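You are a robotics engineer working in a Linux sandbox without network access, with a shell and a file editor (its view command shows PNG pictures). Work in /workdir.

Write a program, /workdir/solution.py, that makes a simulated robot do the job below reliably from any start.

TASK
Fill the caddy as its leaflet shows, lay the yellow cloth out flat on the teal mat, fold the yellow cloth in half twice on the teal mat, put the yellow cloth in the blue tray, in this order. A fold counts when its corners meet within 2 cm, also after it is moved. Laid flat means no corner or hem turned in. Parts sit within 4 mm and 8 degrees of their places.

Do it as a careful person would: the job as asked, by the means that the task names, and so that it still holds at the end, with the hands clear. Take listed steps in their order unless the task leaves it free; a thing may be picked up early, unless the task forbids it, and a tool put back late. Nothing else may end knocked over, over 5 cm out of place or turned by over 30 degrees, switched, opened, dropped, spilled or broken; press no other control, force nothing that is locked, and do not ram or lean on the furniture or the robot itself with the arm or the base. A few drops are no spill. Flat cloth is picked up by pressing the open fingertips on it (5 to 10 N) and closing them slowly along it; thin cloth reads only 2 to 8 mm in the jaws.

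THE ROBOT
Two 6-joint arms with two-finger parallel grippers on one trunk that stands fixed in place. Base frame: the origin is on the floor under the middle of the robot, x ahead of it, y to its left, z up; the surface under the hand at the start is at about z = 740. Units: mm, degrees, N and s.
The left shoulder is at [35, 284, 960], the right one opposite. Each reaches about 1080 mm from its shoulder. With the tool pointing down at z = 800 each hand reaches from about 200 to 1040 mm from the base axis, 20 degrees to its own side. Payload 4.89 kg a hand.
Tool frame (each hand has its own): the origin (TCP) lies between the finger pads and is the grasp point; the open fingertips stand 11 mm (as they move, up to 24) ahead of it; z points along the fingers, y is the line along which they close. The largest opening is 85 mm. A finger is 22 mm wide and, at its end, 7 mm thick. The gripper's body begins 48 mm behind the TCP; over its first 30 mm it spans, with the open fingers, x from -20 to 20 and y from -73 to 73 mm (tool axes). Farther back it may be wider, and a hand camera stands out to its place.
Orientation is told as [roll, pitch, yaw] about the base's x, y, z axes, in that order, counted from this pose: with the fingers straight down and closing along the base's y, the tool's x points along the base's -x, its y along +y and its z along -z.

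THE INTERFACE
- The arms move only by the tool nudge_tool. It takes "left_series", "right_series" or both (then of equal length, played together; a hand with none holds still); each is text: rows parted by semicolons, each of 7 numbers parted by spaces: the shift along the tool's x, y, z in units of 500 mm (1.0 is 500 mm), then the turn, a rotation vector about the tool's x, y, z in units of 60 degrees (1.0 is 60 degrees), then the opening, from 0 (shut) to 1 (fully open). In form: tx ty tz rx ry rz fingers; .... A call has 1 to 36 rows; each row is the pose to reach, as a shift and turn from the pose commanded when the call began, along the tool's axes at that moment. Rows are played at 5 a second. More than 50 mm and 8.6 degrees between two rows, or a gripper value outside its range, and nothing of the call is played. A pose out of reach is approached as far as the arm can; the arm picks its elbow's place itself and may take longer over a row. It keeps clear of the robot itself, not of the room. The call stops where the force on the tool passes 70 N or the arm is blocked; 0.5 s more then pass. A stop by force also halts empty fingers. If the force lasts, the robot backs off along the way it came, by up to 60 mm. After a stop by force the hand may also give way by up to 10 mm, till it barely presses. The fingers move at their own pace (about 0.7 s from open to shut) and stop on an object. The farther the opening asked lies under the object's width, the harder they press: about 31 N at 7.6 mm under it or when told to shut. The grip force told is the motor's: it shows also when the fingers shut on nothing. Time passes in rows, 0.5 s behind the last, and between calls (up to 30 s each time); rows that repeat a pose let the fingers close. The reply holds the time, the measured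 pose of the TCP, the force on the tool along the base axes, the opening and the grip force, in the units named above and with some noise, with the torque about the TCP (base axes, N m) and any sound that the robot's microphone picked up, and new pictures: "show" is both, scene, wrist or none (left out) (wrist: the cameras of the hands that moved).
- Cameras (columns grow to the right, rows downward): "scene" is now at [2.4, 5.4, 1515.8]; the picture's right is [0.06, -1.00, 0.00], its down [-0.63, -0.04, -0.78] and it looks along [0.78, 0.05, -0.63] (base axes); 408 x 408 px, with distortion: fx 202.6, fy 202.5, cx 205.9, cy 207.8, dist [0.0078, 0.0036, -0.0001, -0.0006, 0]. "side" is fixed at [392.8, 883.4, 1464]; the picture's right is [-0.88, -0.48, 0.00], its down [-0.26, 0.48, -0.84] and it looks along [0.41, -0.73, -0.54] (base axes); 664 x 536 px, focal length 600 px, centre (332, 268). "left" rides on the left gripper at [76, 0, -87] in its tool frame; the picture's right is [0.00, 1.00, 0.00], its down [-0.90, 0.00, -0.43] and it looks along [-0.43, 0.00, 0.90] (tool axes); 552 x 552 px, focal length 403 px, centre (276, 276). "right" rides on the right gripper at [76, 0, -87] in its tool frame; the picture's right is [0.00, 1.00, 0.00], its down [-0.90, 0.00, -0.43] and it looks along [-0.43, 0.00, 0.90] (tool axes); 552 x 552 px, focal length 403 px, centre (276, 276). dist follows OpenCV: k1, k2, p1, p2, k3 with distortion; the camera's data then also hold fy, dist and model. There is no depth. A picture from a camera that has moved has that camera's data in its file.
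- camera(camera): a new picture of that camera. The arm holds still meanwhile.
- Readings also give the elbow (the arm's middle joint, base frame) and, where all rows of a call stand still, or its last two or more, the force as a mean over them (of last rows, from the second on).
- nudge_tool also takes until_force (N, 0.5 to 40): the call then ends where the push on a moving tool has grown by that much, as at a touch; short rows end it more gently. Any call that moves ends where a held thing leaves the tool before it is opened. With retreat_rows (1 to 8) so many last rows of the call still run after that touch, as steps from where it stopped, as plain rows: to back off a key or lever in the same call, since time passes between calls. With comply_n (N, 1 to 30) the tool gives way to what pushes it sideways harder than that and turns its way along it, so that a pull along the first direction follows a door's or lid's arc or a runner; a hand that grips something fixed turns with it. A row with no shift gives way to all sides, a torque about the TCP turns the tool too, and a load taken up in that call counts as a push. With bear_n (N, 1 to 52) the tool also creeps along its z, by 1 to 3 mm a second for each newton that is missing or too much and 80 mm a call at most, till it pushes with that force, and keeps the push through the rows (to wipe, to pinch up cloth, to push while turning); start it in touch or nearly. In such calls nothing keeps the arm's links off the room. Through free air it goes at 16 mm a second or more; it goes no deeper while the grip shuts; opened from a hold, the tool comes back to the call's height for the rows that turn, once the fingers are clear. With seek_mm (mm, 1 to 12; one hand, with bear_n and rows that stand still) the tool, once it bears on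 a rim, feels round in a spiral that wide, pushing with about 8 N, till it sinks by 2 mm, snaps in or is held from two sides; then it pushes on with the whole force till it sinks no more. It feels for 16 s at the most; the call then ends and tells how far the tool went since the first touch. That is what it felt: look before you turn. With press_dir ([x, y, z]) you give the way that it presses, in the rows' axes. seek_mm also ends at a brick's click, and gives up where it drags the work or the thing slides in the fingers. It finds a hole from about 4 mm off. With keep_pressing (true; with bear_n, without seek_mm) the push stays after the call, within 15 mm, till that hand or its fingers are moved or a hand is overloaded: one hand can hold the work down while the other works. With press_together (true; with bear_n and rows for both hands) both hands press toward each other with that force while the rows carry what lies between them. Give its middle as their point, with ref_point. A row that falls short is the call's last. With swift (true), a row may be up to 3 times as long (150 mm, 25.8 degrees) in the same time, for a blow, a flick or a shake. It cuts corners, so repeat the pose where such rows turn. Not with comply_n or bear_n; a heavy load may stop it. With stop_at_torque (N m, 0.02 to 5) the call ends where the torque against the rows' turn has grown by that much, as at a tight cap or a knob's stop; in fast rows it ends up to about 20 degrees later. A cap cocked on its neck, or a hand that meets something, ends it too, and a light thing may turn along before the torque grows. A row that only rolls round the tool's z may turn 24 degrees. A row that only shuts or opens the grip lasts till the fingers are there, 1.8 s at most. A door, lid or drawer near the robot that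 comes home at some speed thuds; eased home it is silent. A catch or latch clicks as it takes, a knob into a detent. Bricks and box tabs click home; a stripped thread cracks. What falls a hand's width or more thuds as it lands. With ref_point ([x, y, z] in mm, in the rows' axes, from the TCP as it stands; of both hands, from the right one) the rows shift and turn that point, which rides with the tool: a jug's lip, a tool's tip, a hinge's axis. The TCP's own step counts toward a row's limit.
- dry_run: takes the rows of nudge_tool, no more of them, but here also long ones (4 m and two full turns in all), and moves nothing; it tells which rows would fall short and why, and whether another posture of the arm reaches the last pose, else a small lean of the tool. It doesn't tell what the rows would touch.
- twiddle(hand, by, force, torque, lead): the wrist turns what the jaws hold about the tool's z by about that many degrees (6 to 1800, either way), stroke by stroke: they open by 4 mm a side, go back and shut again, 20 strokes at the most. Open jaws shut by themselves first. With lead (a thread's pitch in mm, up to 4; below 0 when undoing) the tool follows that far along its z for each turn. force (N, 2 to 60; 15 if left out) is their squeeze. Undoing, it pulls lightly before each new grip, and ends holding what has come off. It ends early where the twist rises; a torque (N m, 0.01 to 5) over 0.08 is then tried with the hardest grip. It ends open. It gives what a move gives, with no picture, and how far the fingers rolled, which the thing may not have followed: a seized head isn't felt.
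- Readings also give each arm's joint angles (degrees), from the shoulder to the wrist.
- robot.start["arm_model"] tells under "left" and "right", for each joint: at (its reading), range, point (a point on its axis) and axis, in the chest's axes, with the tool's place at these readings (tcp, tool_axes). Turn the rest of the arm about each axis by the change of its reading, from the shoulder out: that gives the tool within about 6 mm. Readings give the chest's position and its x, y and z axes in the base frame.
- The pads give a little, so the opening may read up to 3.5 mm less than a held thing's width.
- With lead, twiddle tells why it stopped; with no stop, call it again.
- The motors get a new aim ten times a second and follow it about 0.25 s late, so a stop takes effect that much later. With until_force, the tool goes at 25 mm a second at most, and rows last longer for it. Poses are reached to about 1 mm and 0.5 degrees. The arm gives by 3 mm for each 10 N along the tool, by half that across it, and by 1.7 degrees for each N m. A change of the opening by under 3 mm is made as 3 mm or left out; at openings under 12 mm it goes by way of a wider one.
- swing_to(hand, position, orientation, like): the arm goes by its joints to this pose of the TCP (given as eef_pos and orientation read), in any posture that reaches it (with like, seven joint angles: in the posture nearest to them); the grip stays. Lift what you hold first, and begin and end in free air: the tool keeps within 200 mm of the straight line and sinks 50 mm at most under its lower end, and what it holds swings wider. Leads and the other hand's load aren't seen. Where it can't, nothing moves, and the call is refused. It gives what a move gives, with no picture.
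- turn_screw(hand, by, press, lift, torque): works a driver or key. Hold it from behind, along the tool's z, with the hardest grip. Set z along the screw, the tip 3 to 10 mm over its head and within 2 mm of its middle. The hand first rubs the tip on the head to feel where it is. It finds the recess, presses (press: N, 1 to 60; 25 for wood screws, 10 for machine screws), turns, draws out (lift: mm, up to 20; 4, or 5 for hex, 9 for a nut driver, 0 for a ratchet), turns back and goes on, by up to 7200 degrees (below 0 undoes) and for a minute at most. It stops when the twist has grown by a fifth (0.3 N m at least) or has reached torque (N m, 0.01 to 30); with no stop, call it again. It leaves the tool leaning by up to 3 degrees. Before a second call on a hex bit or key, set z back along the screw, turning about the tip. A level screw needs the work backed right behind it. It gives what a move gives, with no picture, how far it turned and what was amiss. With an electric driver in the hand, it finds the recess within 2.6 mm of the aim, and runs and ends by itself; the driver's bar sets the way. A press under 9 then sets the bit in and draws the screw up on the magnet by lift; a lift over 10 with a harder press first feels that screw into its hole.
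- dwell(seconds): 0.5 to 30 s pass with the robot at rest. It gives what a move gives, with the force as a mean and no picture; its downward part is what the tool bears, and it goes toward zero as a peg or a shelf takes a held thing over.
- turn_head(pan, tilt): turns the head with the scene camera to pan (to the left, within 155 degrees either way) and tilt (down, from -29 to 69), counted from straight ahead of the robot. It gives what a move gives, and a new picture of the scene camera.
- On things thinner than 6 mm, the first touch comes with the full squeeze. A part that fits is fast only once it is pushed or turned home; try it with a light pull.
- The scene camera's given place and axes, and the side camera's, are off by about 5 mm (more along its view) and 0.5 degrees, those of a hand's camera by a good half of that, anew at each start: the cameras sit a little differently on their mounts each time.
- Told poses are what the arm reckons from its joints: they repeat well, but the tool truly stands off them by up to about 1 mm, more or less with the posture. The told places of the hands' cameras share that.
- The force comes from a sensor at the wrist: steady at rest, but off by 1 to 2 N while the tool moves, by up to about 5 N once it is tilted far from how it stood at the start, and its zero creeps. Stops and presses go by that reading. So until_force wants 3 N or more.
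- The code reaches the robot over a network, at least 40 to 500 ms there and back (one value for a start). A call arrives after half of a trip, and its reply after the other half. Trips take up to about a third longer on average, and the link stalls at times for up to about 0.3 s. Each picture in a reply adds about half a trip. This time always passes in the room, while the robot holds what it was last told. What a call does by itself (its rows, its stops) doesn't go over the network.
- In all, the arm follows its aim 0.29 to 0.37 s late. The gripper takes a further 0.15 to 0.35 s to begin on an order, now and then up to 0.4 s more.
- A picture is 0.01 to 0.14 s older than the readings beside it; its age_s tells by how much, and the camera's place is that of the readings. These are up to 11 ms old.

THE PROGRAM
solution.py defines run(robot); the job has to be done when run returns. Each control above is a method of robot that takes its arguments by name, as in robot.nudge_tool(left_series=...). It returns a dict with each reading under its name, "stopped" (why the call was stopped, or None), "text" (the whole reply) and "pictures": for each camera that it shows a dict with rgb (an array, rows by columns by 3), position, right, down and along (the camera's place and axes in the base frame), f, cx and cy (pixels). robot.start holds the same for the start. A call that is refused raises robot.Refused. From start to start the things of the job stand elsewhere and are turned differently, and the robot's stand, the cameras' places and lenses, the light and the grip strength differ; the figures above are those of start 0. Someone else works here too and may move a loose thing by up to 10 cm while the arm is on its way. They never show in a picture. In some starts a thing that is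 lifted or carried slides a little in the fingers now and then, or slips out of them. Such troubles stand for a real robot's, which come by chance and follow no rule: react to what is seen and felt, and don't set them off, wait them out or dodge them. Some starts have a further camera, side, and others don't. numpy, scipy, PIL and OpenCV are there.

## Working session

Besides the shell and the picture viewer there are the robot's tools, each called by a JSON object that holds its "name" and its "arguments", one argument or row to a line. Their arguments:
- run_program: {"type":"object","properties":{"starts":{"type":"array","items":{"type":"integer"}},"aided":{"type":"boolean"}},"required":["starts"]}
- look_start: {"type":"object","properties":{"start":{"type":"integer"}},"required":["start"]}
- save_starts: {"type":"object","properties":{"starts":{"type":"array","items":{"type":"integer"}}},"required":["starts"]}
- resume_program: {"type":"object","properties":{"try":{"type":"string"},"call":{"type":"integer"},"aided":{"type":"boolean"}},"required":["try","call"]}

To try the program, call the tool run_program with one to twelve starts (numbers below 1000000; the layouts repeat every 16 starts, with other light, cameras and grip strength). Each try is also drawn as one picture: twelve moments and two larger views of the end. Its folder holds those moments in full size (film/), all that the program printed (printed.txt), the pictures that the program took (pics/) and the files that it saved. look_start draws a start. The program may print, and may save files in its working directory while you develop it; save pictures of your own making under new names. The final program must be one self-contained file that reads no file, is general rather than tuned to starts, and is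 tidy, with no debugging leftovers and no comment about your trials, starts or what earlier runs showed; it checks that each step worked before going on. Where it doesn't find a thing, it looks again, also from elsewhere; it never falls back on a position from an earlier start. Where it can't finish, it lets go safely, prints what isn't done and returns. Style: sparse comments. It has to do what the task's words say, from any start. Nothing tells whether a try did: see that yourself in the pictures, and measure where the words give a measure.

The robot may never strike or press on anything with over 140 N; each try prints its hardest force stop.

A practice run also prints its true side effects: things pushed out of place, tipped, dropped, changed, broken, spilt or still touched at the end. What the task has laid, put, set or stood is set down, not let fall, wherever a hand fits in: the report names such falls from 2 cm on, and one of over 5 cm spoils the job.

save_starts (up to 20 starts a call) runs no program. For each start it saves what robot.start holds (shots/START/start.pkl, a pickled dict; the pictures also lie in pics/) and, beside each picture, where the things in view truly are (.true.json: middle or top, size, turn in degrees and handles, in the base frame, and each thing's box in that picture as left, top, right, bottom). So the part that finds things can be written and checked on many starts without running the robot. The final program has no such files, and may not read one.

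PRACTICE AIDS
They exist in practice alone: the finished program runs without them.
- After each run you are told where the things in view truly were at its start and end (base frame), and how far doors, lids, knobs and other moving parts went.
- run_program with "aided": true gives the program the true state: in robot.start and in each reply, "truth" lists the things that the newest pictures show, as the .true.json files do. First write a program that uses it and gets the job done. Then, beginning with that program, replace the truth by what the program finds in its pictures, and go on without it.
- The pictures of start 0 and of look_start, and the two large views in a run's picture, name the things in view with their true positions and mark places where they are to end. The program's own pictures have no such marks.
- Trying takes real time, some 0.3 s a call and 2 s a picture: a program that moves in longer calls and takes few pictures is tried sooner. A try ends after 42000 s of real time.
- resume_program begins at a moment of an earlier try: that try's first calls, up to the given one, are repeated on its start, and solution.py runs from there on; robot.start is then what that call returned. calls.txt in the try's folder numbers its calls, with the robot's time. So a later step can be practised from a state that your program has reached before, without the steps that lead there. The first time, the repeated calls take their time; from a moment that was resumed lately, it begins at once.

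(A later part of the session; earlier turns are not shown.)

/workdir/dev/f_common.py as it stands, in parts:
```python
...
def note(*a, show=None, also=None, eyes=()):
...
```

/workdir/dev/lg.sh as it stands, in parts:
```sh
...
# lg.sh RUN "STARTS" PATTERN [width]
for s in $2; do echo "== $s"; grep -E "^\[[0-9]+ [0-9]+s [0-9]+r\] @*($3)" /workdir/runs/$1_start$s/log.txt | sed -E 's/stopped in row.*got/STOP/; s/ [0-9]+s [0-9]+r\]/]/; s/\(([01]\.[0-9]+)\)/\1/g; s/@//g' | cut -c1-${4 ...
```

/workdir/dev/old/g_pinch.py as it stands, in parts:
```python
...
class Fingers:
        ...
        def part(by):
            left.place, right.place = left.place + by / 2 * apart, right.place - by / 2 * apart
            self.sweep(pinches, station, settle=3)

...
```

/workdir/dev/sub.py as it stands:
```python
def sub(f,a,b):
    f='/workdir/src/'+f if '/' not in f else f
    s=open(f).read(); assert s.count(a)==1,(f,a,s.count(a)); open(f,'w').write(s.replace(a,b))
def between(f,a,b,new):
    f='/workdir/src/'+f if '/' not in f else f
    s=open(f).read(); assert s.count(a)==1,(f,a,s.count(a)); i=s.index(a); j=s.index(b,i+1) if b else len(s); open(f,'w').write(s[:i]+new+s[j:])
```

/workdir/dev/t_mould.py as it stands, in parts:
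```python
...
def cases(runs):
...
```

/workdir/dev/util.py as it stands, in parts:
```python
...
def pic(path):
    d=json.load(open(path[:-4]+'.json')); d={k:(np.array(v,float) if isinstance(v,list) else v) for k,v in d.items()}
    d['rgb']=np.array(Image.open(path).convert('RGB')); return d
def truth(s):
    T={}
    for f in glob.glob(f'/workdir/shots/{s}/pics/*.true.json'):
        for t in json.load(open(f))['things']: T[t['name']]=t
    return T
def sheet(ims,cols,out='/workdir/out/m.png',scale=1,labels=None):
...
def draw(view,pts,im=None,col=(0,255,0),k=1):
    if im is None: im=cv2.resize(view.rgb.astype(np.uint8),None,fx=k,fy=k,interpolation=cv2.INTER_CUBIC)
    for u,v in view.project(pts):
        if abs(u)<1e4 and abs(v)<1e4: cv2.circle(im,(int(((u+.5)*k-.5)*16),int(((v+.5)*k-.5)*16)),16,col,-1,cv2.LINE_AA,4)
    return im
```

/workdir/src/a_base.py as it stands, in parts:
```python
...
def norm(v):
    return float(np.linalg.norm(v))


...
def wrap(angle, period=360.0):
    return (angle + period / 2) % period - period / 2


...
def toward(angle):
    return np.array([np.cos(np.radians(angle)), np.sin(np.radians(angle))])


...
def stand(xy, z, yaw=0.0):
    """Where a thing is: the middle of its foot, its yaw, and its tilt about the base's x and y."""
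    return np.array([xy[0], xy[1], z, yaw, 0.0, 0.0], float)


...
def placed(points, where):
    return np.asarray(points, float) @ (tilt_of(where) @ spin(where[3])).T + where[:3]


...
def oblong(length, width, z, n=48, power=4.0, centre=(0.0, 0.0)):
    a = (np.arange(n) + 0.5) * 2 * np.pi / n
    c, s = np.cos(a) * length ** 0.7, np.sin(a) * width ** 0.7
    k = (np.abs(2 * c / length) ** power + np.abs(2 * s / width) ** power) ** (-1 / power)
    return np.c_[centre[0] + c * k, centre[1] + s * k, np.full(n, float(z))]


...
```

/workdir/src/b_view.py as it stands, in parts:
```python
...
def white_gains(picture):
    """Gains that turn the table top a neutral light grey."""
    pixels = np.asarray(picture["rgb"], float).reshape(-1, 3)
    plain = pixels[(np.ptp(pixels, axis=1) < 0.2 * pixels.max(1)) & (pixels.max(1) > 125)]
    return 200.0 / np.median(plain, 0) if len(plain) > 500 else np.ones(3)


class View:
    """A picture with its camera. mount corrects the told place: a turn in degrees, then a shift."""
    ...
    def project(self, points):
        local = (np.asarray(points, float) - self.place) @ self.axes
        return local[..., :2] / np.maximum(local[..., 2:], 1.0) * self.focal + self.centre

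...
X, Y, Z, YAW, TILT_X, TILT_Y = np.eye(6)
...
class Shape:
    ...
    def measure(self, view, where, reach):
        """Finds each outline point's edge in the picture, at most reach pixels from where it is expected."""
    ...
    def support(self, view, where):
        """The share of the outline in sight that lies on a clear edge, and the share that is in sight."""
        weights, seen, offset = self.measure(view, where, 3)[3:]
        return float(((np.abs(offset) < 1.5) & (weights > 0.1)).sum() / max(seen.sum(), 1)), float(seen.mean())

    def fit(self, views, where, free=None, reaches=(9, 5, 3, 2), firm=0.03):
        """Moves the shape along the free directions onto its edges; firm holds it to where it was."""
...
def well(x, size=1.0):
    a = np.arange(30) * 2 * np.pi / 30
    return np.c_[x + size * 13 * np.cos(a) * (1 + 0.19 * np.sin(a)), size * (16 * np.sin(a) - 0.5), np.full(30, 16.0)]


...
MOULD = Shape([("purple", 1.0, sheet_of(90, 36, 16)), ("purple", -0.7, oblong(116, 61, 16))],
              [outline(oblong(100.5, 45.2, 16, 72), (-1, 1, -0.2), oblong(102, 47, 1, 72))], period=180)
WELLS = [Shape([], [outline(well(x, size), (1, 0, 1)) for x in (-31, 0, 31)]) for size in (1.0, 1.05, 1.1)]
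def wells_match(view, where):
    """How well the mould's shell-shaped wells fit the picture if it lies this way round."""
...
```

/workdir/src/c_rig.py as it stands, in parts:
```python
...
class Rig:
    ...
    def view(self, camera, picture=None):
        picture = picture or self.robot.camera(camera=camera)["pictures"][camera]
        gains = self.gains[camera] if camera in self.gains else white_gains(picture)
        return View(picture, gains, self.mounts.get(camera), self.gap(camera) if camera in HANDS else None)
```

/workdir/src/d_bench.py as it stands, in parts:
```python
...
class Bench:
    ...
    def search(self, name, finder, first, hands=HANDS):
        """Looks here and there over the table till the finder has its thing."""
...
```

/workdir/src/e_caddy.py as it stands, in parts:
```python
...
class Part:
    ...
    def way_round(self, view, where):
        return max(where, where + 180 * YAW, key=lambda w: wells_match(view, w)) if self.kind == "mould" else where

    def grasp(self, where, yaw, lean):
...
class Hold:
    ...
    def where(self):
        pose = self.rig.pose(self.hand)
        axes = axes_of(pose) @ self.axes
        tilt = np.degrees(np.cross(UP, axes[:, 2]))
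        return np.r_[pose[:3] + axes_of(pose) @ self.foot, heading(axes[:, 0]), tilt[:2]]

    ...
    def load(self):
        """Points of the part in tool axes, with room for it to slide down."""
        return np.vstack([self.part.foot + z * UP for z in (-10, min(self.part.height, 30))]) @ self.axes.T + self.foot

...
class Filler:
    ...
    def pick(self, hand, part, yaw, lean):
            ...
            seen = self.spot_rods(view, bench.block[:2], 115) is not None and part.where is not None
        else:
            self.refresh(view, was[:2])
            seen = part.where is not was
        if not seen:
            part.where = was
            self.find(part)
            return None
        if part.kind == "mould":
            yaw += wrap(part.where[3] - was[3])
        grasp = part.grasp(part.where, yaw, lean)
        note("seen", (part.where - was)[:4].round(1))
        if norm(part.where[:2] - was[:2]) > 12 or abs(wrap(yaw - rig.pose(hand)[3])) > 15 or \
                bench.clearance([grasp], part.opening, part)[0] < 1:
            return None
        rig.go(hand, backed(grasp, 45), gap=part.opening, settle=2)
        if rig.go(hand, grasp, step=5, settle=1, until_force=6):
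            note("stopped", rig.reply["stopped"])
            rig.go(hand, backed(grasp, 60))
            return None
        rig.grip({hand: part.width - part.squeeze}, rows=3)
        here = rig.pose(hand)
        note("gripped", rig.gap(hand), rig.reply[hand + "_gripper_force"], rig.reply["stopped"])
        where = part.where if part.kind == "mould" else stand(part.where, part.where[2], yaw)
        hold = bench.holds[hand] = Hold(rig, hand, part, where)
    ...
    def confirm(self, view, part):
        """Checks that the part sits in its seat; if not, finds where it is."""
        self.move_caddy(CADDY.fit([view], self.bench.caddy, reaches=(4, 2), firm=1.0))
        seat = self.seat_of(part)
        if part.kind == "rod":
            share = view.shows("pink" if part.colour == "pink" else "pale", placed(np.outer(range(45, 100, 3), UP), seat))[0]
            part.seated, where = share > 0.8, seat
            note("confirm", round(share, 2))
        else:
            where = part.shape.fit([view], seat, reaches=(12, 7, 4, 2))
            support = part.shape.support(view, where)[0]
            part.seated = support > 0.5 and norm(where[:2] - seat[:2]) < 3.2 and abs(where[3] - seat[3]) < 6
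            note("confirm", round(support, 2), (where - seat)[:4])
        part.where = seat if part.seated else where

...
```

{"name": "run_program", "arguments": {
  "starts": [32,33,34,35,36,37,38,39,40,41,42,43],
  "aided": false
}}

```text
start 32: the program ran to its end; ended at 709 s after 311 calls; force stops 0; side effects: none; picture: runs/047_start32/film.png
truly, at the start (base frame, mm): pouring caddy middle [871.0, 415.0, 762.0], turned 125.0 degrees; three-well mould middle [823.0, -18.0, 750.0], turned 68.0 degrees; pink silicone cup middle [654.0, -118.0, 773.0], turned -98.0 degrees; pink mica pot middle [838.0, 134.0, 762.0], turned 105.0 degrees; pink stirring rod middle [633.0, 283.0, 800.0], turned 4.0 degrees; white silicone cup middle [962.0, 85.0, 773.0], turned 92.0 degrees; white mica pot middle [765.0, 91.0, 762.0], turned -23.0 degrees; white stirring rod middle [629.0, 339.0, 800.0], turned 4.0 degrees; yellow cloth middle [979.0, -329.0, 760.0], its own corners [[910.0, -360.0, 743.0], [994.0, -433.0, 750.0], [1000.0, -312.0, 784.0], [946.0, -191.0, 741.0]], 27% lying open; teal mat top [820.0, 0.0, 742.0], turned -90.0 degrees; pour tray top [730.0, -335.0, 744.0], turned -90.0 degrees; blue tray middle [730.0, -335.0, 751.0], turned -90.0 degrees; rod block middle [631.0, 311.0, 757.0], turned -86.0 degrees
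truly, at the end (base frame, mm): pouring caddy middle [871.0, 415.0, 762.0], turned 125.0 degrees; three-well mould middle [909.0, 442.0, 760.0], turned 125.0 degrees; pink silicone cup middle [882.0, 327.0, 783.0], turned -74.0 degrees; pink mica pot middle [960.0, 372.0, 772.0], turned 90.0 degrees; pink stirring rod middle [844.0, 367.0, 807.0], turned 9.0 degrees; white silicone cup middle [792.0, 454.0, 783.0], turned 78.0 degrees; white mica pot middle [860.0, 513.0, 772.0], turned -28.0 degrees; white stirring rod middle [816.0, 406.0, 807.0], turned -1.0 degrees; yellow cloth middle [726.0, -336.0, 747.0], its own corners [[798.0, -406.0, 745.0], [795.0, -408.0, 745.0], [787.0, -415.0, 745.0], [798.0, -401.0, 747.0]], 28% lying open; teal mat top [820.0, 0.0, 742.0], turned -90.0 degrees; pour tray top [730.0, -335.0, 744.0], turned -90.0 degrees; rod block middle [631.0, 311.0, 757.0], turned -86.0 degrees; blue tray middle [730.0, -335.0, 751.0], turned -90.0 degrees

start 33: the program ran to its end; ended at 974 s after 366 calls; force stops 0; side effects: none; picture: runs/047_start33/film.png
truly, at the start (base frame, mm): pouring caddy middle [867.0, 452.0, 762.0], turned -172.0 degrees; three-well mould middle [768.0, 32.0, 750.0], turned -7.0 degrees; pink silicone cup middle [750.0, 111.0, 773.0], turned 74.0 degrees; pink mica pot middle [704.0, -55.0, 762.0], turned 145.0 degrees; pink stirring rod middle [663.0, 392.0, 800.0], turned -19.0 degrees; white silicone cup middle [860.0, 281.0, 773.0], turned 78.0 degrees; white mica pot middle [760.0, 190.0, 762.0], turned -24.0 degrees; white stirring rod middle [681.0, 445.0, 800.0], turned -19.0 degrees; yellow cloth middle [964.0, -273.0, 759.0], its own corners [[906.0, -261.0, 741.0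], [949.0, -367.0, 741.0], [938.0, -366.0, 764.0], [1051.0, -158.0, 741.0]], 28% lying open; teal mat top [820.0, 100.0, 742.0], turned -90.0 degrees; pour tray top [730.0, -235.0, 744.0], turned -90.0 degrees; rod block middle [672.0, 418.0, 757.0], turned -109.0 degrees; blue tray middle [730.0, -235.0, 751.0], turned -90.0 degrees
truly, at the end (base frame, mm): pouring caddy middle [867.0, 452.0, 762.0], turned -172.0 degrees; three-well mould middle [860.0, 498.0, 760.0], turned -172.0 degrees; pink silicone cup middle [949.0, 421.0, 783.0], turned 91.0 degrees; pink mica pot middle [945.0, 510.0, 772.0], turned -167.0 degrees; pink stirring rod middle [897.0, 405.0, 807.0], turned 18.0 degrees; white silicone cup middle [794.0, 399.0, 783.0], turned 85.0 degrees; white mica pot middle [775.0, 487.0, 772.0], turned 34.0 degrees; white stirring rod middle [849.0, 399.0, 807.0], turned 29.0 degrees; yellow cloth middle [728.0, -236.0, 746.0], its own corners [[801.0, -304.0, 745.0], [796.0, -306.0, 745.0], [797.0, -308.0, 747.0], [801.0, -305.0, 746.0]], 27% lying open; teal mat top [820.0, 100.0, 742.0], turned -90.0 degrees; pour tray top [730.0, -235.0, 744.0], turned -90.0 degrees; rod block middle [672.0, 418.0, 757.0], turned -109.0 degrees; blue tray middle [730.0, -235.0, 751.0], turned -90.0 degrees

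start 34: the program ran to its end; ended at 756 s after 313 calls; force stops 0; side effects: none; picture: runs/047_start34/film.png
truly, at the start (base frame, mm): pouring caddy middle [872.0, 392.0, 762.0], turned -68.0 degrees; three-well mould middle [881.0, 78.0, 750.0], turned -19.0 degrees; pink silicone cup middle [729.0, 196.0, 773.0], turned -57.0 degrees; pink mica pot middle [854.0, -30.0, 762.0], turned -94.0 degrees; pink stirring rod middle [669.0, 284.0, 800.0], turned -21.0 degrees; white silicone cup middle [700.0, -109.0, 773.0], turned -5.0 degrees; white mica pot middle [870.0, 175.0, 762.0], turned -87.0 degrees; white stirring rod middle [689.0, 337.0, 800.0], turned -21.0 degrees; yellow cloth middle [958.0, -337.0, 766.0], its own corners [[901.0, -353.0, 746.0], [967.0, -440.0, 749.0], [917.0, -349.0, 783.0], [956.0, -204.0, 741.0]], 22% lying open; teal mat top [820.0, 0.0, 742.0], turned -90.0 degrees; pour tray top [730.0, -335.0, 744.0], turned -90.0 degrees; rod block middle [679.0, 311.0, 757.0], turned -111.0 degrees; blue tray middle [730.0, -335.0, 751.0], turned -90.0 degrees
truly, at the end (base frame, mm): pouring caddy middle [872.0, 392.0, 762.0], turned -68.0 degrees; three-well mould middle [828.0, 374.0, 760.0], turned -68.0 degrees; pink silicone cup middle [881.0, 480.0, 783.0], turned -68.0 degrees; pink mica pot middle [796.0, 454.0, 772.0], turned -113.0 degrees; pink stirring rod middle [910.0, 433.0, 807.0], turned -130.0 degrees; white silicone cup middle [940.0, 336.0, 783.0], turned -3.0 degrees; white mica pot middle [860.0, 295.0, 772.0], turned -116.0 degrees; white stirring rod middle [927.0, 388.0, 807.0], turned -169.0 degrees; yellow cloth middle [729.0, -333.0, 747.0], its own corners [[802.0, -397.0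, 746.0], [805.0, -399.0, 745.0], [798.0, -405.0, 745.0], [802.0, -399.0, 747.0]], 27% lying open; teal mat top [820.0, 0.0, 742.0], turned -90.0 degrees; pour tray top [730.0, -335.0, 744.0], turned -90.0 degrees; rod block middle [679.0, 311.0, 757.0], turned -111.0 degrees; blue tray middle [730.0, -335.0, 751.0], turned -90.0 degrees

start 35: the program ran to its end; ended at 945 s after 367 calls; force stops 0; side effects: none; picture: runs/047_start35/film.png
truly, at the start (base frame, mm): pouring caddy middle [857.0, 603.0, 762.0], turned 168.0 degrees; three-well mould middle [876.0, 88.0, 750.0], turned -162.0 degrees; pink silicone cup middle [886.0, 303.0, 773.0], turned 136.0 degrees; pink mica pot middle [726.0, 116.0, 762.0], turned -56.0 degrees; pink stirring rod middle [634.0, 433.0, 800.0], turned -1.0 degrees; white silicone cup middle [675.0, 349.0, 773.0], turned -83.0 degrees; white mica pot middle [735.0, 225.0, 762.0], turned 131.0 degrees; white stirring rod middle [635.0, 489.0, 800.0], turned -1.0 degrees; yellow cloth middle [959.0, -214.0, 761.0], its own corners [[880.0, -217.0, 741.0], [910.0, -323.0, 752.0], [971.0, -279.0, 795.0], [999.0, -83.0, 741.0]], 30% lying open; teal mat top [820.0, 150.0, 742.0], turned -90.0 degrees; pour tray top [730.0, -185.0, 744.0], turned -90.0 degrees; rod block middle [634.0, 461.0, 757.0], turned -91.0 degrees; blue tray middle [730.0, -185.0, 751.0], turned -90.0 degrees
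truly, at the end (base frame, mm): pouring caddy middle [857.0, 603.0, 762.0], turned 168.0 degrees; three-well mould middle [866.0, 648.0, 760.0], turned 168.0 degrees; pink silicone cup middle [924.0, 545.0, 783.0], turned 154.0 degrees; pink mica pot middle [951.0, 632.0, 772.0], turned -28.0 degrees; pink stirring rod middle [869.0, 549.0, 807.0], turned 17.0 degrees; white silicone cup middle [772.0, 578.0, 783.0], turned -63.0 degrees; white mica pot middle [782.0, 668.0, 772.0], turned 159.0 degrees; white stirring rod middle [823.0, 559.0, 807.0], turned 8.0 degrees; yellow cloth middle [727.0, -185.0, 746.0], its own corners [[796.0, -257.0, 747.0], [798.0, -253.0, 745.0], [800.0, -252.0, 745.0], [800.0, -254.0, 746.0]], 27% lying open; teal mat top [820.0, 150.0, 742.0], turned -90.0 degrees; pour tray top [730.0, -185.0, 744.0], turned -90.0 degrees; rod block middle [635.0, 461.0, 757.0], turned -91.0 degrees; blue tray middle [730.0, -185.0, 751.0], turned -90.0 degrees

start 36: the program ran to its end; ended at 783 s after 352 calls; force stops 0; side effects: none; picture: runs/047_start36/film.png
truly, at the start (base frame, mm): pouring caddy middle [876.0, 397.0, 762.0], turned -30.0 degrees; three-well mould middle [870.0, 27.0, 750.0], turned 90.0 degrees; pink silicone cup middle [750.0, 107.0, 773.0], turned -6.0 degrees; pink mica pot middle [736.0, -65.0, 762.0], turned 111.0 degrees; pink stirring rod middle [673.0, 272.0, 800.0], turned 5.0 degrees; white silicone cup middle [656.0, 150.0, 773.0], turned -59.0 degrees; white mica pot middle [900.0, 182.0, 762.0], turned 57.0 degrees; white stirring rod middle [669.0, 328.0, 800.0], turned 5.0 degrees; yellow cloth middle [992.0, -373.0, 761.0], its own corners [[938.0, -397.0, 747.0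], [1024.0, -474.0, 755.0], [1074.0, -416.0, 786.0], [963.0, -240.0, 741.0]], 25% lying open; teal mat top [820.0, 0.0, 742.0], turned -90.0 degrees; pour tray top [730.0, -335.0, 744.0], turned -90.0 degrees; rod block middle [671.0, 300.0, 757.0], turned -85.0 degrees; blue tray middle [730.0, -335.0, 751.0], turned -90.0 degrees
truly, at the end (base frame, mm): pouring caddy middle [876.0, 397.0, 762.0], turned -30.0 degrees; three-well mould middle [853.0, 356.0, 760.0], turned -30.0 degrees; pink silicone cup middle [830.0, 472.0, 783.0], turned 13.0 degrees; pink mica pot middle [778.0, 400.0, 772.0], turned 141.0 degrees; pink stirring rod middle [880.0, 451.0, 807.0], turned -66.0 degrees; white silicone cup middle [965.0, 394.0, 783.0], turned -40.0 degrees; white mica pot middle [927.0, 312.0, 772.0], turned 67.0 degrees; white stirring rod middle [922.0, 427.0, 807.0], turned -85.0 degrees; yellow cloth middle [729.0, -330.0, 747.0], its own corners [[800.0, -258.0, 746.0], [798.0, -259.0, 749.0], [787.0, -252.0, 745.0], [796.0, -257.0, 745.0]], 26% lying open; teal mat top [820.0, 0.0, 742.0], turned -90.0 degrees; pour tray top [730.0, -335.0, 744.0], turned -90.0 degrees; rod block middle [671.0, 300.0, 757.0], turned -85.0 degrees; blue tray middle [730.0, -335.0, 751.0], turned -90.0 degrees

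start 37: the program ran to its end; ended at 239 s after 119 calls; force stops 0; side effects: none; picture: runs/047_start37/film.png
truly, at the start (base frame, mm): pouring caddy middle [894.0, 521.0, 762.0], turned 104.0 degrees; three-well mould middle [755.0, 160.0, 750.0], turned -10.0 degrees; pink silicone cup middle [707.0, 57.0, 773.0], turned -32.0 degrees; pink mica pot middle [969.0, 168.0, 762.0], turned 134.0 degrees; pink stirring rod middle [652.0, 350.0, 800.0], turned -8.0 degrees; white silicone cup middle [799.0, -57.0, 773.0], turned -155.0 degrees; white mica pot middle [705.0, 236.0, 762.0], turned 54.0 degrees; white stirring rod middle [660.0, 406.0, 800.0], turned -8.0 degrees; yellow cloth middle [975.0, -199.0, 758.0], its own corners [[913.0, -185.0, 741.0], [937.0, -309.0, 741.0], [969.0, -299.0, 741.0], [1067.0, -85.0, 741.0]], 31% lying open; teal mat top [820.0, 100.0, 742.0], turned -90.0 degrees; pour tray top [730.0, -235.0, 744.0], turned -90.0 degrees; rod block middle [656.0, 378.0, 757.0], turned -98.0 degrees; blue tray middle [730.0, -235.0, 751.0], turned -90.0 degrees
truly, at the end (base frame, mm): pouring caddy middle [894.0, 521.0, 762.0], turned 104.0 degrees; three-well mould middle [940.0, 533.0, 760.0], turned 103.0 degrees; pink silicone cup middle [747.0, 67.0, 767.0], turned -1.0 degrees; pink mica pot middle [961.0, 450.0, 772.0], turned 108.0 degrees; pink stirring rod middle [652.0, 350.0, 800.0], turned -8.0 degrees; white silicone cup middle [834.0, 586.0, 783.0], turned -80.0 degrees; white mica pot middle [918.0, 616.0, 772.0], turned 128.0 degrees; white stirring rod middle [660.0, 406.0, 800.0], turned -8.0 degrees; yellow cloth middle [975.0, -199.0, 758.0], its own corners [[913.0, -185.0, 741.0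], [937.0, -309.0, 741.0], [969.0, -299.0, 741.0], [1067.0, -85.0, 741.0]], 31% lying open; teal mat top [820.0, 100.0, 742.0], turned -90.0 degrees; pour tray top [730.0, -235.0, 744.0], turned -90.0 degrees; rod block middle [656.0, 378.0, 757.0], turned -98.0 degrees; blue tray middle [730.0, -235.0, 751.0], turned -90.0 degrees
Stopped: the pink cup is nowhere to be seen. Not done: the pink cup is not in the caddy; the white rod is not in the caddy; the pink rod is not in the caddy; the cloth is not laid flat; it is not folded once; it is not folded twice; it is not in the tray

start 38: the program ran to its end; ended at 1080 s after 475 calls; force stops 0; side effects: none; picture: runs/047_start38/film.png
truly, at the start (base frame, mm): pouring caddy middle [906.0, 602.0, 762.0], turned -97.0 degrees; three-well mould middle [874.0, 244.0, 750.0], turned -80.0 degrees; pink silicone cup middle [783.0, 276.0, 773.0], turned 179.0 degrees; pink mica pot middle [906.0, 110.0, 762.0], turned -49.0 degrees; pink stirring rod middle [685.0, 500.0, 800.0], turned -28.0 degrees; white silicone cup middle [688.0, 347.0, 773.0], turned -108.0 degrees; white mica pot middle [723.0, 63.0, 762.0], turned -12.0 degrees; white stirring rod middle [712.0, 550.0, 800.0], turned -28.0 degrees; yellow cloth middle [959.0, -151.0, 762.0], its own corners [[894.0, -136.0, 741.0], [931.0, -242.0, 756.0], [1002.0, -158.0, 767.0], [1000.0, -22.0, 741.0]], 25% lying open; teal mat top [820.0, 200.0, 742.0], turned -90.0 degrees; pour tray top [730.0, -135.0, 744.0], turned -90.0 degrees; blue tray middle [730.0, -135.0, 751.0], turned -90.0 degrees; rod block middle [698.0, 525.0, 757.0], turned -118.0 degrees
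truly, at the end (base frame, mm): pouring caddy middle [906.0, 602.0, 762.0], turned -97.0 degrees; three-well mould middle [860.0, 608.0, 760.0], turned -97.0 degrees; pink silicone cup middle [957.0, 674.0, 783.0], turned -130.0 degrees; pink mica pot middle [869.0, 692.0, 772.0], turned 15.0 degrees; pink stirring rod middle [959.0, 619.0, 807.0], turned 105.0 degrees; white silicone cup middle [939.0, 519.0, 783.0], turned -85.0 degrees; white mica pot middle [849.0, 521.0, 772.0], turned 62.0 degrees; white stirring rod middle [953.0, 572.0, 807.0], turned 95.0 degrees; yellow cloth middle [728.0, -138.0, 747.0], its own corners [[801.0, -207.0, 745.0], [790.0, -211.0, 745.0], [797.0, -210.0, 747.0], [803.0, -205.0, 748.0]], 26% lying open; teal mat top [820.0, 200.0, 742.0], turned -90.0 degrees; pour tray top [730.0, -135.0, 744.0], turned -90.0 degrees; rod block middle [698.0, 524.0, 757.0], turned -118.0 degrees; blue tray middle [730.0, -135.0, 751.0], turned -90.0 degrees

start 39: the program ran to its end; ended at 815 s after 343 calls; force stops 0; side effects: none; picture: runs/047_start39/film.png
truly, at the start (base frame, mm): pouring caddy middle [879.0, 517.0, 762.0], turned 165.0 degrees; three-well mould middle [808.0, -54.0, 750.0], turned -15.0 degrees; pink silicone cup middle [690.0, 229.0, 773.0], turned 69.0 degrees; pink mica pot middle [920.0, 185.0, 762.0], turned 30.0 degrees; pink stirring rod middle [651.0, 403.0, 800.0], turned -15.0 degrees; white silicone cup middle [761.0, 112.0, 773.0], turned -66.0 degrees; white mica pot middle [865.0, 99.0, 762.0], turned 176.0 degrees; white stirring rod middle [665.0, 457.0, 800.0], turned -15.0 degrees; yellow cloth middle [971.0, -245.0, 762.0], its own corners [[905.0, -247.0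, 753.0], [953.0, -346.0, 748.0], [910.0, -248.0, 756.0], [1039.0, -139.0, 741.0]], 21% lying open; teal mat top [820.0, 100.0, 742.0], turned -90.0 degrees; pour tray top [730.0, -235.0, 744.0], turned -90.0 degrees; rod block middle [658.0, 430.0, 757.0], turned -105.0 degrees; blue tray middle [730.0, -235.0, 751.0], turned -90.0 degrees
truly, at the end (base frame, mm): pouring caddy middle [879.0, 517.0, 762.0], turned 165.0 degrees; three-well mould middle [891.0, 563.0, 760.0], turned 165.0 degrees; pink silicone cup middle [943.0, 456.0, 783.0], turned 85.0 degrees; pink mica pot middle [973.0, 541.0, 772.0], turned 55.0 degrees; pink stirring rod middle [889.0, 462.0, 807.0], turned 1.0 degrees; white silicone cup middle [792.0, 496.0, 783.0], turned -39.0 degrees; white mica pot middle [808.0, 584.0, 772.0], turned -159.0 degrees; white stirring rod middle [843.0, 475.0, 807.0], turned 1.0 degrees; yellow cloth middle [727.0, -239.0, 746.0], its own corners [[792.0, -316.0, 747.0], [793.0, -311.0, 745.0], [796.0, -311.0, 746.0], [798.0, -311.0, 747.0]], 27% lying open; teal mat top [820.0, 100.0, 742.0], turned -90.0 degrees; pour tray top [730.0, -235.0, 744.0], turned -90.0 degrees; rod block middle [658.0, 430.0, 757.0], turned -105.0 degrees; blue tray middle [730.0, -235.0, 751.0], turned -90.0 degrees

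start 40: the program ran to its end; ended at 1900 s after 751 calls; force stops 0; side effects: none; picture: runs/047_start40/film.png
truly, at the start (base frame, mm): pouring caddy middle [869.0, 429.0, 762.0], turned 25.0 degrees; three-well mould middle [798.0, 189.0, 750.0], turned 57.0 degrees; pink silicone cup middle [678.0, 8.0, 773.0], turned -138.0 degrees; pink mica pot middle [901.0, 15.0, 762.0], turned -165.0 degrees; pink stirring rod middle [659.0, 371.0, 800.0], turned -9.0 degrees; white silicone cup middle [646.0, 181.0, 773.0], turned 12.0 degrees; white mica pot middle [792.0, 15.0, 762.0], turned 128.0 degrees; white stirring rod middle [667.0, 426.0, 800.0], turned -9.0 degrees; yellow cloth middle [955.0, -251.0, 757.0], its own corners [[892.0, -263.0, 741.0], [957.0, -366.0, 741.0], [973.0, -349.0, 762.0], [1005.0, -122.0, 742.0]], 31% lying open; teal mat top [820.0, 50.0, 742.0], turned -90.0 degrees; pour tray top [730.0, -285.0, 744.0], turned -90.0 degrees; blue tray middle [730.0, -285.0, 751.0], turned -90.0 degrees; rod block middle [663.0, 398.0, 757.0], turned -99.0 degrees
truly, at the end (base frame, mm): pouring caddy middle [869.0, 429.0, 762.0], turned 25.0 degrees; three-well mould middle [890.0, 387.0, 760.0], turned 25.0 degrees; pink silicone cup middle [781.0, 434.0, 783.0], turned -89.0 degrees; pink mica pot middle [812.0, 350.0, 772.0], turned -140.0 degrees; pink stirring rod middle [827.0, 464.0, 807.0], turned -34.0 degrees; white silicone cup middle [922.0, 500.0, 783.0], turned 39.0 degrees; white mica pot middle [968.0, 423.0, 772.0], turned 159.0 degrees; white stirring rod middle [869.0, 485.0, 807.0], turned -43.0 degrees; yellow cloth middle [727.0, -287.0, 747.0], its own corners [[793.0, -361.0, 745.0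], [797.0, -355.0, 753.0], [799.0, -357.0, 753.0], [795.0, -356.0, 745.0]], 26% lying open; teal mat top [820.0, 50.0, 742.0], turned -90.0 degrees; pour tray top [730.0, -285.0, 744.0], turned -90.0 degrees; rod block middle [663.0, 398.0, 757.0], turned -98.0 degrees; blue tray middle [730.0, -285.0, 751.0], turned -90.0 degrees

start 41: the program ran to its end; ended at 294 s after 144 calls; force stops 0; side effects: none; picture: runs/047_start41/film.png
truly, at the start (base frame, mm): pouring caddy middle [871.0, 410.0, 762.0], turned 151.0 degrees; three-well mould middle [885.0, -43.0, 750.0], turned -154.0 degrees; pink silicone cup middle [823.0, 49.0, 773.0], turned -89.0 degrees; pink mica pot middle [836.0, 208.0, 762.0], turned -71.0 degrees; pink stirring rod middle [677.0, 318.0, 800.0], turned 17.0 degrees; white silicone cup middle [763.0, -40.0, 773.0], turned -80.0 degrees; white mica pot middle [896.0, 91.0, 762.0], turned 126.0 degrees; white stirring rod middle [661.0, 372.0, 800.0], turned 17.0 degrees; yellow cloth middle [960.0, -227.0, 759.0], its own corners [[908.0, -252.0, 744.0], [992.0, -316.0, 742.0], [963.0, -274.0, 775.0], [976.0, -96.0, 741.0]], 27% lying open; teal mat top [820.0, 100.0, 742.0], turned -90.0 degrees; pour tray top [730.0, -235.0, 744.0], turned -90.0 degrees; rod block middle [669.0, 345.0, 757.0], turned -73.0 degrees; blue tray middle [730.0, -235.0, 751.0], turned -90.0 degrees
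truly, at the end (base frame, mm): pouring caddy middle [871.0, 410.0, 762.0], turned 151.0 degrees; three-well mould middle [893.0, 453.0, 760.0], turned -29.0 degrees; pink silicone cup middle [864.0, 246.0, 767.0], turned 149.0 degrees; pink mica pot middle [968.0, 410.0, 772.0], turned -60.0 degrees; pink stirring rod middle [677.0, 318.0, 800.0], turned 17.0 degrees; white silicone cup middle [782.0, 411.0, 783.0], turned -38.0 degrees; white mica pot middle [818.0, 493.0, 772.0], turned 137.0 degrees; white stirring rod middle [661.0, 372.0, 800.0], turned 17.0 degrees; yellow cloth middle [960.0, -227.0, 759.0], its own corners [[908.0, -252.0, 744.0], [992.0, -316.0, 742.0], [963.0, -274.0, 775.0], [976.0, -96.0, 741.0]], 27% lying open; teal mat top [820.0, 100.0, 742.0], turned -90.0 degrees; pour tray top [730.0, -235.0, 744.0], turned -90.0 degrees; rod block middle [669.0, 345.0, 757.0], turned -73.0 degrees; blue tray middle [730.0, -235.0, 751.0], turned -90.0 degrees
Stopped: the pink cup is nowhere to be seen. Not done: the pink cup is not in the caddy; the white rod is not in the caddy; the pink rod is not in the caddy; the cloth is not laid flat; it is not folded once; it is not folded twice; it is not in the tray

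start 42: the program ran to its end; ended at 788 s after 345 calls; force stops 0; side effects: none; picture: runs/047_start42/film.png
truly, at the start (base frame, mm): pouring caddy middle [911.0, 379.0, 762.0], turned -98.0 degrees; three-well mould middle [624.0, -85.0, 750.0], turned -128.0 degrees; pink silicone cup middle [897.0, -70.0, 773.0], turned -158.0 degrees; pink mica pot middle [830.0, 149.0, 762.0], turned 12.0 degrees; pink stirring rod middle [684.0, 283.0, 800.0], turned 15.0 degrees; white silicone cup middle [740.0, -137.0, 773.0], turned -103.0 degrees; white mica pot middle [758.0, -47.0, 762.0], turned -63.0 degrees; white stirring rod middle [669.0, 338.0, 800.0], turned 15.0 degrees; yellow cloth middle [938.0, -380.0, 765.0], its own corners [[866.0, -401.0, 742.0], [942.0, -492.0, 746.0], [889.0, -453.0, 769.0], [926.0, -274.0, 741.0]], 21% lying open; teal mat top [820.0, 0.0, 742.0], turned -90.0 degrees; pour tray top [730.0, -335.0, 744.0], turned -90.0 degrees; rod block middle [676.0, 311.0, 757.0], turned -75.0 degrees; blue tray middle [730.0, -335.0, 751.0], turned -90.0 degrees
truly, at the end (base frame, mm): pouring caddy middle [911.0, 379.0, 762.0], turned -98.0 degrees; three-well mould middle [865.0, 386.0, 760.0], turned -97.0 degrees; pink silicone cup middle [963.0, 451.0, 783.0], turned -86.0 degrees; pink mica pot middle [876.0, 470.0, 772.0], turned 75.0 degrees; pink stirring rod middle [964.0, 396.0, 807.0], turned 157.0 degrees; white silicone cup middle [943.0, 296.0, 783.0], turned -41.0 degrees; white mica pot middle [854.0, 300.0, 772.0], turned 49.0 degrees; white stirring rod middle [958.0, 349.0, 807.0], turned 138.0 degrees; yellow cloth middle [731.0, -330.0, 747.0], its own corners [[795.0, -255.0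, 745.0], [801.0, -260.0, 748.0], [801.0, -258.0, 747.0], [801.0, -259.0, 745.0]], 26% lying open; teal mat top [820.0, 0.0, 742.0], turned -90.0 degrees; pour tray top [730.0, -335.0, 744.0], turned -90.0 degrees; rod block middle [677.0, 310.0, 757.0], turned -75.0 degrees; blue tray middle [730.0, -335.0, 751.0], turned -90.0 degrees

start 43: the program ran to its end; ended at 814 s after 350 calls; force stops 0; side effects: none; picture: runs/047_start43/film.png
truly, at the start (base frame, mm): pouring caddy middle [874.0, 144.0, 762.0], turned 143.0 degrees; three-well mould middle [943.0, -182.0, 750.0], turned -42.0 degrees; pink silicone cup middle [784.0, -338.0, 773.0], turned 67.0 degrees; pink mica pot middle [784.0, -256.0, 762.0], turned 27.0 degrees; pink stirring rod middle [630.0, 22.0, 800.0], turned -5.0 degrees; white silicone cup middle [872.0, -64.0, 773.0], turned 111.0 degrees; white mica pot middle [771.0, -146.0, 762.0], turned 103.0 degrees; white stirring rod middle [635.0, 78.0, 800.0], turned -5.0 degrees; yellow cloth middle [1008.0, -530.0, 767.0], its own corners [[928.0, -543.0, 749.0], [989.0, -647.0, 748.0], [1004.0, -607.0, 780.0], [997.0, -400.0, 741.0]], 21% lying open; teal mat top [820.0, -200.0, 742.0], turned -90.0 degrees; pour tray top [730.0, -535.0, 744.0], turned -90.0 degrees; rod block middle [633.0, 50.0, 757.0], turned -95.0 degrees; blue tray middle [730.0, -535.0, 751.0], turned -90.0 degrees
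truly, at the end (base frame, mm): pouring caddy middle [874.0, 144.0, 762.0], turned 143.0 degrees; three-well mould middle [902.0, 181.0, 760.0], turned 143.0 degrees; pink silicone cup middle [911.0, 64.0, 783.0], turned 91.0 degrees; pink mica pot middle [971.0, 130.0, 772.0], turned 61.0 degrees; pink stirring rod middle [863.0, 90.0, 807.0], turned 18.0 degrees; white silicone cup middle [786.0, 157.0, 783.0], turned 124.0 degrees; white mica pot middle [833.0, 233.0, 772.0], turned 126.0 degrees; white stirring rod middle [824.0, 118.0, 807.0], turned 28.0 degrees; yellow cloth middle [724.0, -534.0, 747.0], its own corners [[793.0, -466.0, 746.0], [797.0, -464.0, 747.0], [794.0, -460.0, 748.0], [792.0, -462.0, 745.0]], 25% lying open; teal mat top [820.0, -200.0, 742.0], turned -90.0 degrees; pour tray top [730.0, -535.0, 744.0], turned -90.0 degrees; blue tray middle [730.0, -535.0, 751.0], turned -90.0 degrees; rod block middle [633.0, 50.0, 757.0], turned -95.0 degrees
```

```bash
cd /workdir; for s in 37 41; do echo == $s; grep -v "File \|\^\^\|~~" runs/047_start$s/log.txt | sed -E 's/ [0-9]+r\]/]/' | cut -c1-170 | awk '/mould|pink cup/{p=1} /bring white|bring pink pot/{p=0} p' | head -34; done
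```

```text
== 37
[27 59s] bring purple mould left True 0 350 104 [756 160.6 742.3 350.1] | 
[29 62s] seen [-0.8 -0.6 0 0.3] | 
[32 69s] gripped 45.9 25.0 None | 
[33 70s] lifted 45.9 25.0 None | 
[35 76s] carried 45.9 25.1 | 
[35 76s] hold 0.69 [0.1 0.2 0 0.8 0 0 ] | 
[35 76s] caddy [-0.1 0.4 0 -0 ] [0.8 0.5] | 
[37 79s] down [0.1 -0.2 -0.1] [0.7 -0.4 0.5] | 
[40 83s] confirm 0.94 [0.5 -0.3 0 -0.6] | 
[79 161s] bring pink cup left True 0 340 334 [706.6 57 742.3 0 ] | 
[81 166s] seen [0.6 -0.5 0 0 ] | 
[84 173s] gripped 49.3 5.0 stopped in row 4 (left hand): the held thing left the tool; the commanded pose is now the measured one | 
[85 175s] lifted 49.3 3.3 None | 
[86 177s] stopped stopped in row 8 (left hand): the held thing left the tool; the commanded pose is now the measured one | 
[86 177s] LOST [766.8 192.8 789.1 -22.2 -0 0 ] | 
[118 236s] Traceback (most recent call last):
 filler.run(bench.survey())
 _fill(self, views); save_state(b); note("FILLED")
 self.bring(part)
 self.put(hold, goal, put_yaw, to_seat)
 self.find(part)
 where = bench.search(part.name, lambda view, xy: self.spot(part, [view], xy, 220), first)
 raise Trouble(f"the {name} is nowhere to be seen")
<run_path>.Trouble: the pink cup is nowhere to be seen
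 | 
[119 239s] DONE | 
== 41
[27 62s] bring purple mould left True 17 386 332 [885.3 -44.6 742.9 205.9] | 
[29 67s] seen [-0.9 0.8 0 0.2] | 
[32 75s] gripped 45.6 19.4 None | 
[33 76s] lifted 45.6 19.9 None | 
[35 83s] carried 45.6 19.4 | 
[35 83s] hold 0.74 [-0.7 0.1 0 0 0 0 ] | 
[35 83s] caddy [0.2 -0.2 0 -0 ] [0.7 0.6] | 
[37 87s] down [-0.2 -0.1 -0.3] [-0.4 0.1 0.5] | 
[40 92s] confirm 0.69 [-3.1 1.3 0 0.5] | 
[40 92s] bring purple mould left True 0 332 331 [890.7 452.2 752.9 152 ] | 
[42 94s] seen [-1.2 0.5 0 180.1] | 
[42 94s] bring purple mould left True 0 332 151 [889.5 452.7 752.9 332.1] | 
[44 96s] seen [3.7 -2 0 -180.2] | 
[44 96s] bring purple mould left True 0 332 331 [893.2 450.8 752.9 152 ] | 
[46 98s] seen [-3.7 2 0 180.1] | 
[46 98s] bring purple mould left True 0 332 151 [889.5 452.8 752.9 332.1] | 
[48 100s] seen [0.1 0.1 0 0.1] | 
[51 107s] gripped 45.9 19.5 None | 
[52 109s] lifted 45.9 19.8 None | 
[55 116s] carried 45.6 19.8 | 
[55 116s] hold 0.53 [2 0.4 3.5 0.3 0.3 -0 ] | 
[55 116s] caddy [0.2 0.1 0 0 ] [0.8 0.5] | 
[57 121s] down [0.1 -0.3 3.4] [0.3 0.6 1.1] | 
[60 125s] confirm 0.88 [-0.4 0.7 0 0 ] | 
[107 223s] bring pink cup left True 0 340 362 [823.8 47.5 742.9 0 ] | 
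[109 227s] seen [0.1 0.8 0 0 ] | 
[112 234s] gripped 49.7 3.7 None | 
[113 236s] lifted 49.1 3.7 None | 
[114 239s] stopped stopped in row 10 (left hand): the held thing left the tool; the commanded pose is now the measured one | 
[114 239s] LOST [884.5 231.5 788.5 -6.5 -0.2 -0.1] | 
[143 291s] Traceback (most recent call last):
 filler.run(bench.survey())
 _fill(self, views); save_state(b); note("FILLED")
 self.bring(part)
```

```bash
cd /workdir && cat > dev/t_m41.py <<'E'
from t_mould import *
d='/workdir/runs/047_start41'
first=open(d+'/log.txt').readline(); print(first[:220])
mounts={k:np.array(v) for k,v in eval(re.search(r"\{'left'.*?\}",first).group(0)).items()}
R={r['n']:r for r in map(json.loads,open(d+'/truth.jsonl'))}
P={tuple(json.load(open(f))['position']):f[:-5]+'.png' for f in sorted(glob.glob(d+'/pics/*_left.json'))[::-1]}
G=white_gains(pic(d+'/pics/000_left.png'))
seat=stand(placed((0,-47,0),stand((871,410),0,151)),752.9,151)
ims=[]
for n in (40,42,44,48,55,60):
    f=P[tuple(R[n]['cam']['left'])]; v=View(pic(f),G,mounts['left'],R[n-1]['left_finger_gap'])
    w=MOULD.fit([v],seat,reaches=(12,7,4,2))
    print(n,f[-12:],(w-seat)[:4],MOULD.support(v,w),[round(wells_match(v,x),2) for x in (w,w+180*YAW,seat,seat+180*YAW)])
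    im=v.rgb.clip(0,255).astype(np.uint8); c=v.project(placed((0,0,16),seat)).astype(int)
    im=draw(v,placed(np.vstack([well(x) for x in (-31,0,31)]+[oblong(100.5,45.2,16,72)]),seat),im)
    x0,y0=np.clip(c-170,0,212); ims.append(im[y0:y0+340,x0:x0+340])
sheet(ims,3)
E
cd dev && python3 t_m41.py
```

```text
[24 57s 49r] {'left': [-0.2, 0.3, -0 , -2 , -1.4, -3.5], 'right': [-0.1, -0.2, 0.2, 1.6, 1.4, 0.3]} [820.4 99.4 740.9 -0 0 0 ] [871.1 409.7 740.9 151.5 0 0 ] [730 -235.4 740.9 0 0 0 ] -240.5 | 

40 052_left.png [-2.9  1.2  0.   1. ] (0.6944444444444444, 1.0) [np.float64(0.57), np.float64(0.28), np.float64(0.57), np.float64(0.21)]
42 054_left.png [-0.4 -0.4  0.   0.9] (0.9027777777777778, 1.0) [np.float64(0.56), np.float64(0.22), np.float64(0.55), np.float64(0.22)]
44 057_left.png [-0.4 -0.2  0.   0.9] (0.9305555555555556, 1.0) [np.float64(0.58), np.float64(0.23), np.float64(0.58), np.float64(0.23)]
48 061_left.png [-0.5 -0.   0.   0.9] (0.9583333333333334, 1.0) [np.float64(0.62), np.float64(0.25), np.float64(0.62), np.float64(0.23)]
55 071_left.png [ 6.   1.5  0.  -1.9] (0.25396825396825395, 0.875) [np.float64(0.11), np.float64(0.11), np.float64(0.12), np.float64(0.15)]
60 077_left.png [-0.6  0.2  0.   0.5] (0.8888888888888888, 1.0) [np.float64(0.31), np.float64(0.51), np.float64(0.28), np.float64(0.51)]
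```

View /workdir/out/m.png

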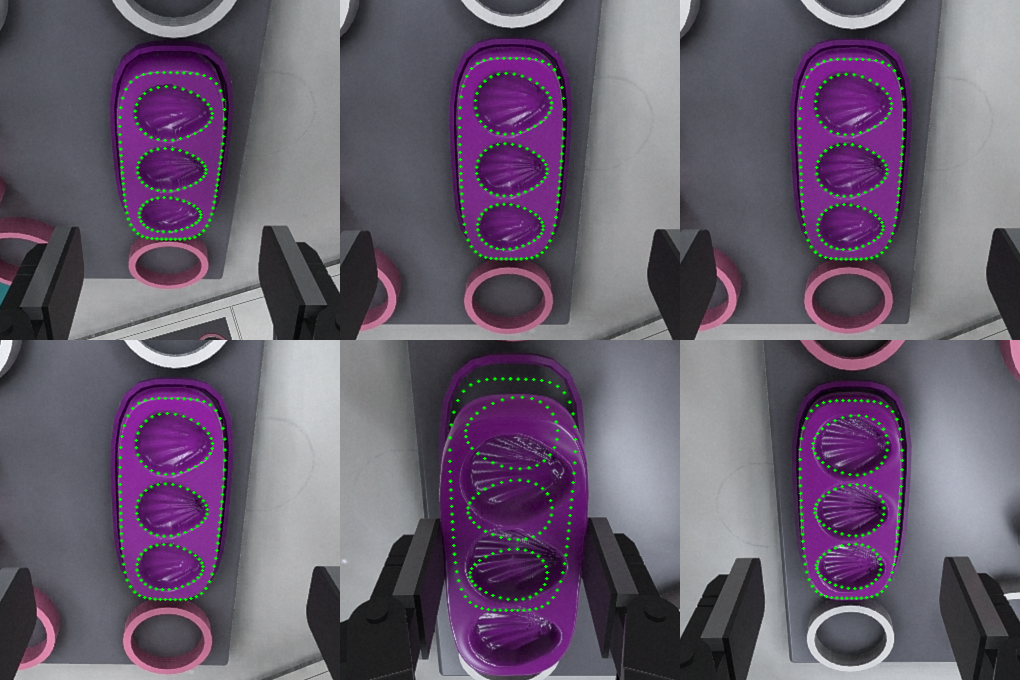

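```bash
cd /workdir && PYTHONPATH=dev python3 - <<'E'
from sub import *
between('b_view.py','def wells_match(view, where):','def held_shape','''def by_wells(view, where):
    """How well the mould's shell-shaped wells fit the picture about here, and where and which way round they put it."""
    found = []
    for shape, way, along in itertools.product(WELLS, (0, 180), (0, -5, 5)):
        start = where + way * YAW + np.r_[along * toward(where[3]), 0, 0, 0, 0]
        fitted = shape.fit([view], start, [X, Y, YAW], (5, 3, 2), firm=0.3)
        weights, seen, offset = shape.measure(view, fitted, 3)[3:]
        astray = offset * norm(view.place - where[:3]) / view.focal[0]
        found.append(((weights * np.exp(-(astray / 0.6) ** 2)).sum() / max(seen.sum(), 1), fitted))
    return max(found, key=lambda pair: pair[0])


''')
E
cat > dev/t_mould3.py <<'E'
from t_mould import *
res=[]; rng=np.random.default_rng(1)
for d,f,h,g,m,gap,w in cases(['039','041','042']):
    v=View(pic(f),g,m,gap)
    if MOULD.support(v,w)[1]<0.8 or norm(v.place-w[:3])>(215 if w[2]>750 else 500): continue
    o=MOULD.fit([v],w,reaches=(12,7,4,2))
    if MOULD.support(v,o)[0]<0.5: continue
    s,x=by_wells(v,stand(w[:2]+rng.uniform(-4,4)*toward(w[3])+rng.uniform(-2,2)*toward(w[3]+90),w[2],w[3]+rng.uniform(-2,2)))
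    res.append([w[2]>750,norm(v.place-w[:3]),s,norm(x[:2]-w[:2]),abs(wrap(x[3]-w[3])),norm(o[:2]-w[:2]),abs(wrap(o[3]-w[3]))])
a=np.array(res,float)
for seated,lo,hi in ((0,0,215),(0,215,500),(1,0,215)):
    b=a[(a[:,0]==seated)&(a[:,1]>=lo)&(a[:,1]<hi)]
    print(seated,lo,len(b),'score',np.percentile(b[:,2],[0,5,50]).round(2).tolist(),*[f'{n} {np.percentile(b[:,k],[50,95,100])}' for n,k in (('wells xy',3),('yaw',4),('outline xy',5),('yaw',6))])
E
cd dev && time python3 t_mould3.py
```

```text
0 0 44 score [0.43, 0.46, 0.57] wells xy [0.8 1.6 1.8] yaw [0.3 0.7 0.7] outline xy [0.9 2.  2.9] yaw [0.3 0.6 1. ]
0 215 112 score [0.37, 0.45, 0.61] wells xy [1.1 2.1 2.4] yaw [0.2 0.6 0.9] outline xy [1.1 2.1 3.5] yaw [0.2 0.8 1. ]
1 0 44 score [0.47, 0.52, 0.62] wells xy [0.8 2.3 2.5] yaw [0.3 0.9 0.9] outline xy [0.9 2.9 4.4] yaw [0.4 0.8 0.9]
real	0m58.344s
user	0m55.407s
sys	0m1.207s
```

```bash
cd /workdir && PYTHONPATH=dev python3 - <<'E'
from sub import *
sub('e_caddy.py','''        return max(where, where + 180 * YAW, key=lambda w: wells_match(view, w)) if self.kind == "mould" else where
''','''        return by_wells(view, where)[1] if self.kind == "mould" else where
''')
sub('e_caddy.py','''            where = part.shape.fit([view], seat, reaches=(12, 7, 4, 2))
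            support = part.shape.support(view, where)[0]
            part.seated = support > 0.5 and norm(where[:2] - seat[:2]) < 3.2 and abs(where[3] - seat[3]) < 6
            note("confirm", round(support, 2), (where - seat)[:4])
''','''            if part.kind == "mould":
                match, where = by_wells(view, seat)
                seen = match > 0.3
            else:
                where = part.shape.fit([view], seat, reaches=(12, 7, 4, 2))
                seen = part.shape.support(view, where)[0] > 0.5
            part.seated = seen and norm(where[:2] - seat[:2]) < 3.2 and abs(wrap(where[3] - seat[3])) < 6
            note("confirm", seen, (where - seat)[:4])
''')
E
python3 - <<'E'
import re,glob,collections
G=collections.defaultdict(list)
for d in sorted(glob.glob('/workdir/runs/04[127]_start*')+glob.glob('/workdir/runs/03[459]_start*')):
    p=None
    for l in open(d+'/log.txt'):
        m=re.search(r'bring (\w+ \w+) ',l)
        if m:p=m[1]
        m=re.search(r'gripped (\S+) (\S+) (\w+)',l)
        if m: G[p].append((float(m[1]),float(m[2]),m[3]!='None'))
import numpy as np
for k,v in G.items():
    v=np.array(v); print(k,len(v),'gap',np.percentile(v[:,0],[5,50,95]),'force',np.percentile(v[:,1],[5,50,95]),'stops',v[:,2].sum())
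E
sed -n 79,87p runs/047_start37/calls.txt; python3 - <<'E'
import json
for r in map(json.loads,open('/workdir/runs/047_start37/truth.jsonl')):
    if 82<=r['n']<=87: print(r['n'],r.get('left_eef_pos'),r.get('left_finger_gap'),r.get('left_gripper_force'),r.get('left_wrist_force'),r['say'])
E
```

```text
79 161.5 s camera
80 166.0 s nudge_tool
81 166.0 s camera
82 167.4 s nudge_tool
83 170.4 s nudge_tool
84 173.2 s nudge_tool
85 174.7 s nudge_tool
86 177.0 s nudge_tool
87 179.2 s nudge_tool
82 [707.2, 56.9, 846.5] 74.4 0.2 [0.3, -0.6, 0.4] []
83 [707.0, 56.3, 801.3] 74.4 0.2 [0.3, -0.2, -0.1] []
84 [707.3, 56.3, 801.8] 49.3 5.0 [0.3, 0.2, 1.0] ['stopped in row 4 (left hand): the held thing left the tool; the commanded pose is now the measured one']
85 [707.1, 56.4, 827.8] 49.3 3.3 [0.6, -0.2, -0.7] []
86 [766.8, 192.4, 848.6] 48.0 0.0 [0.1, -0.4, 0.3] ['stopped in row 8 (left hand): the held thing left the tool; the commanded pose is now the measured one']
87 [729.5, 197.9, 989.0] 84.9 0.0 [0.6, 0.0, -0.3] []Traceback (most recent call last):
  File "<stdin>", line 9, in <module>
ValueError: could not convert string to float: '|'
```

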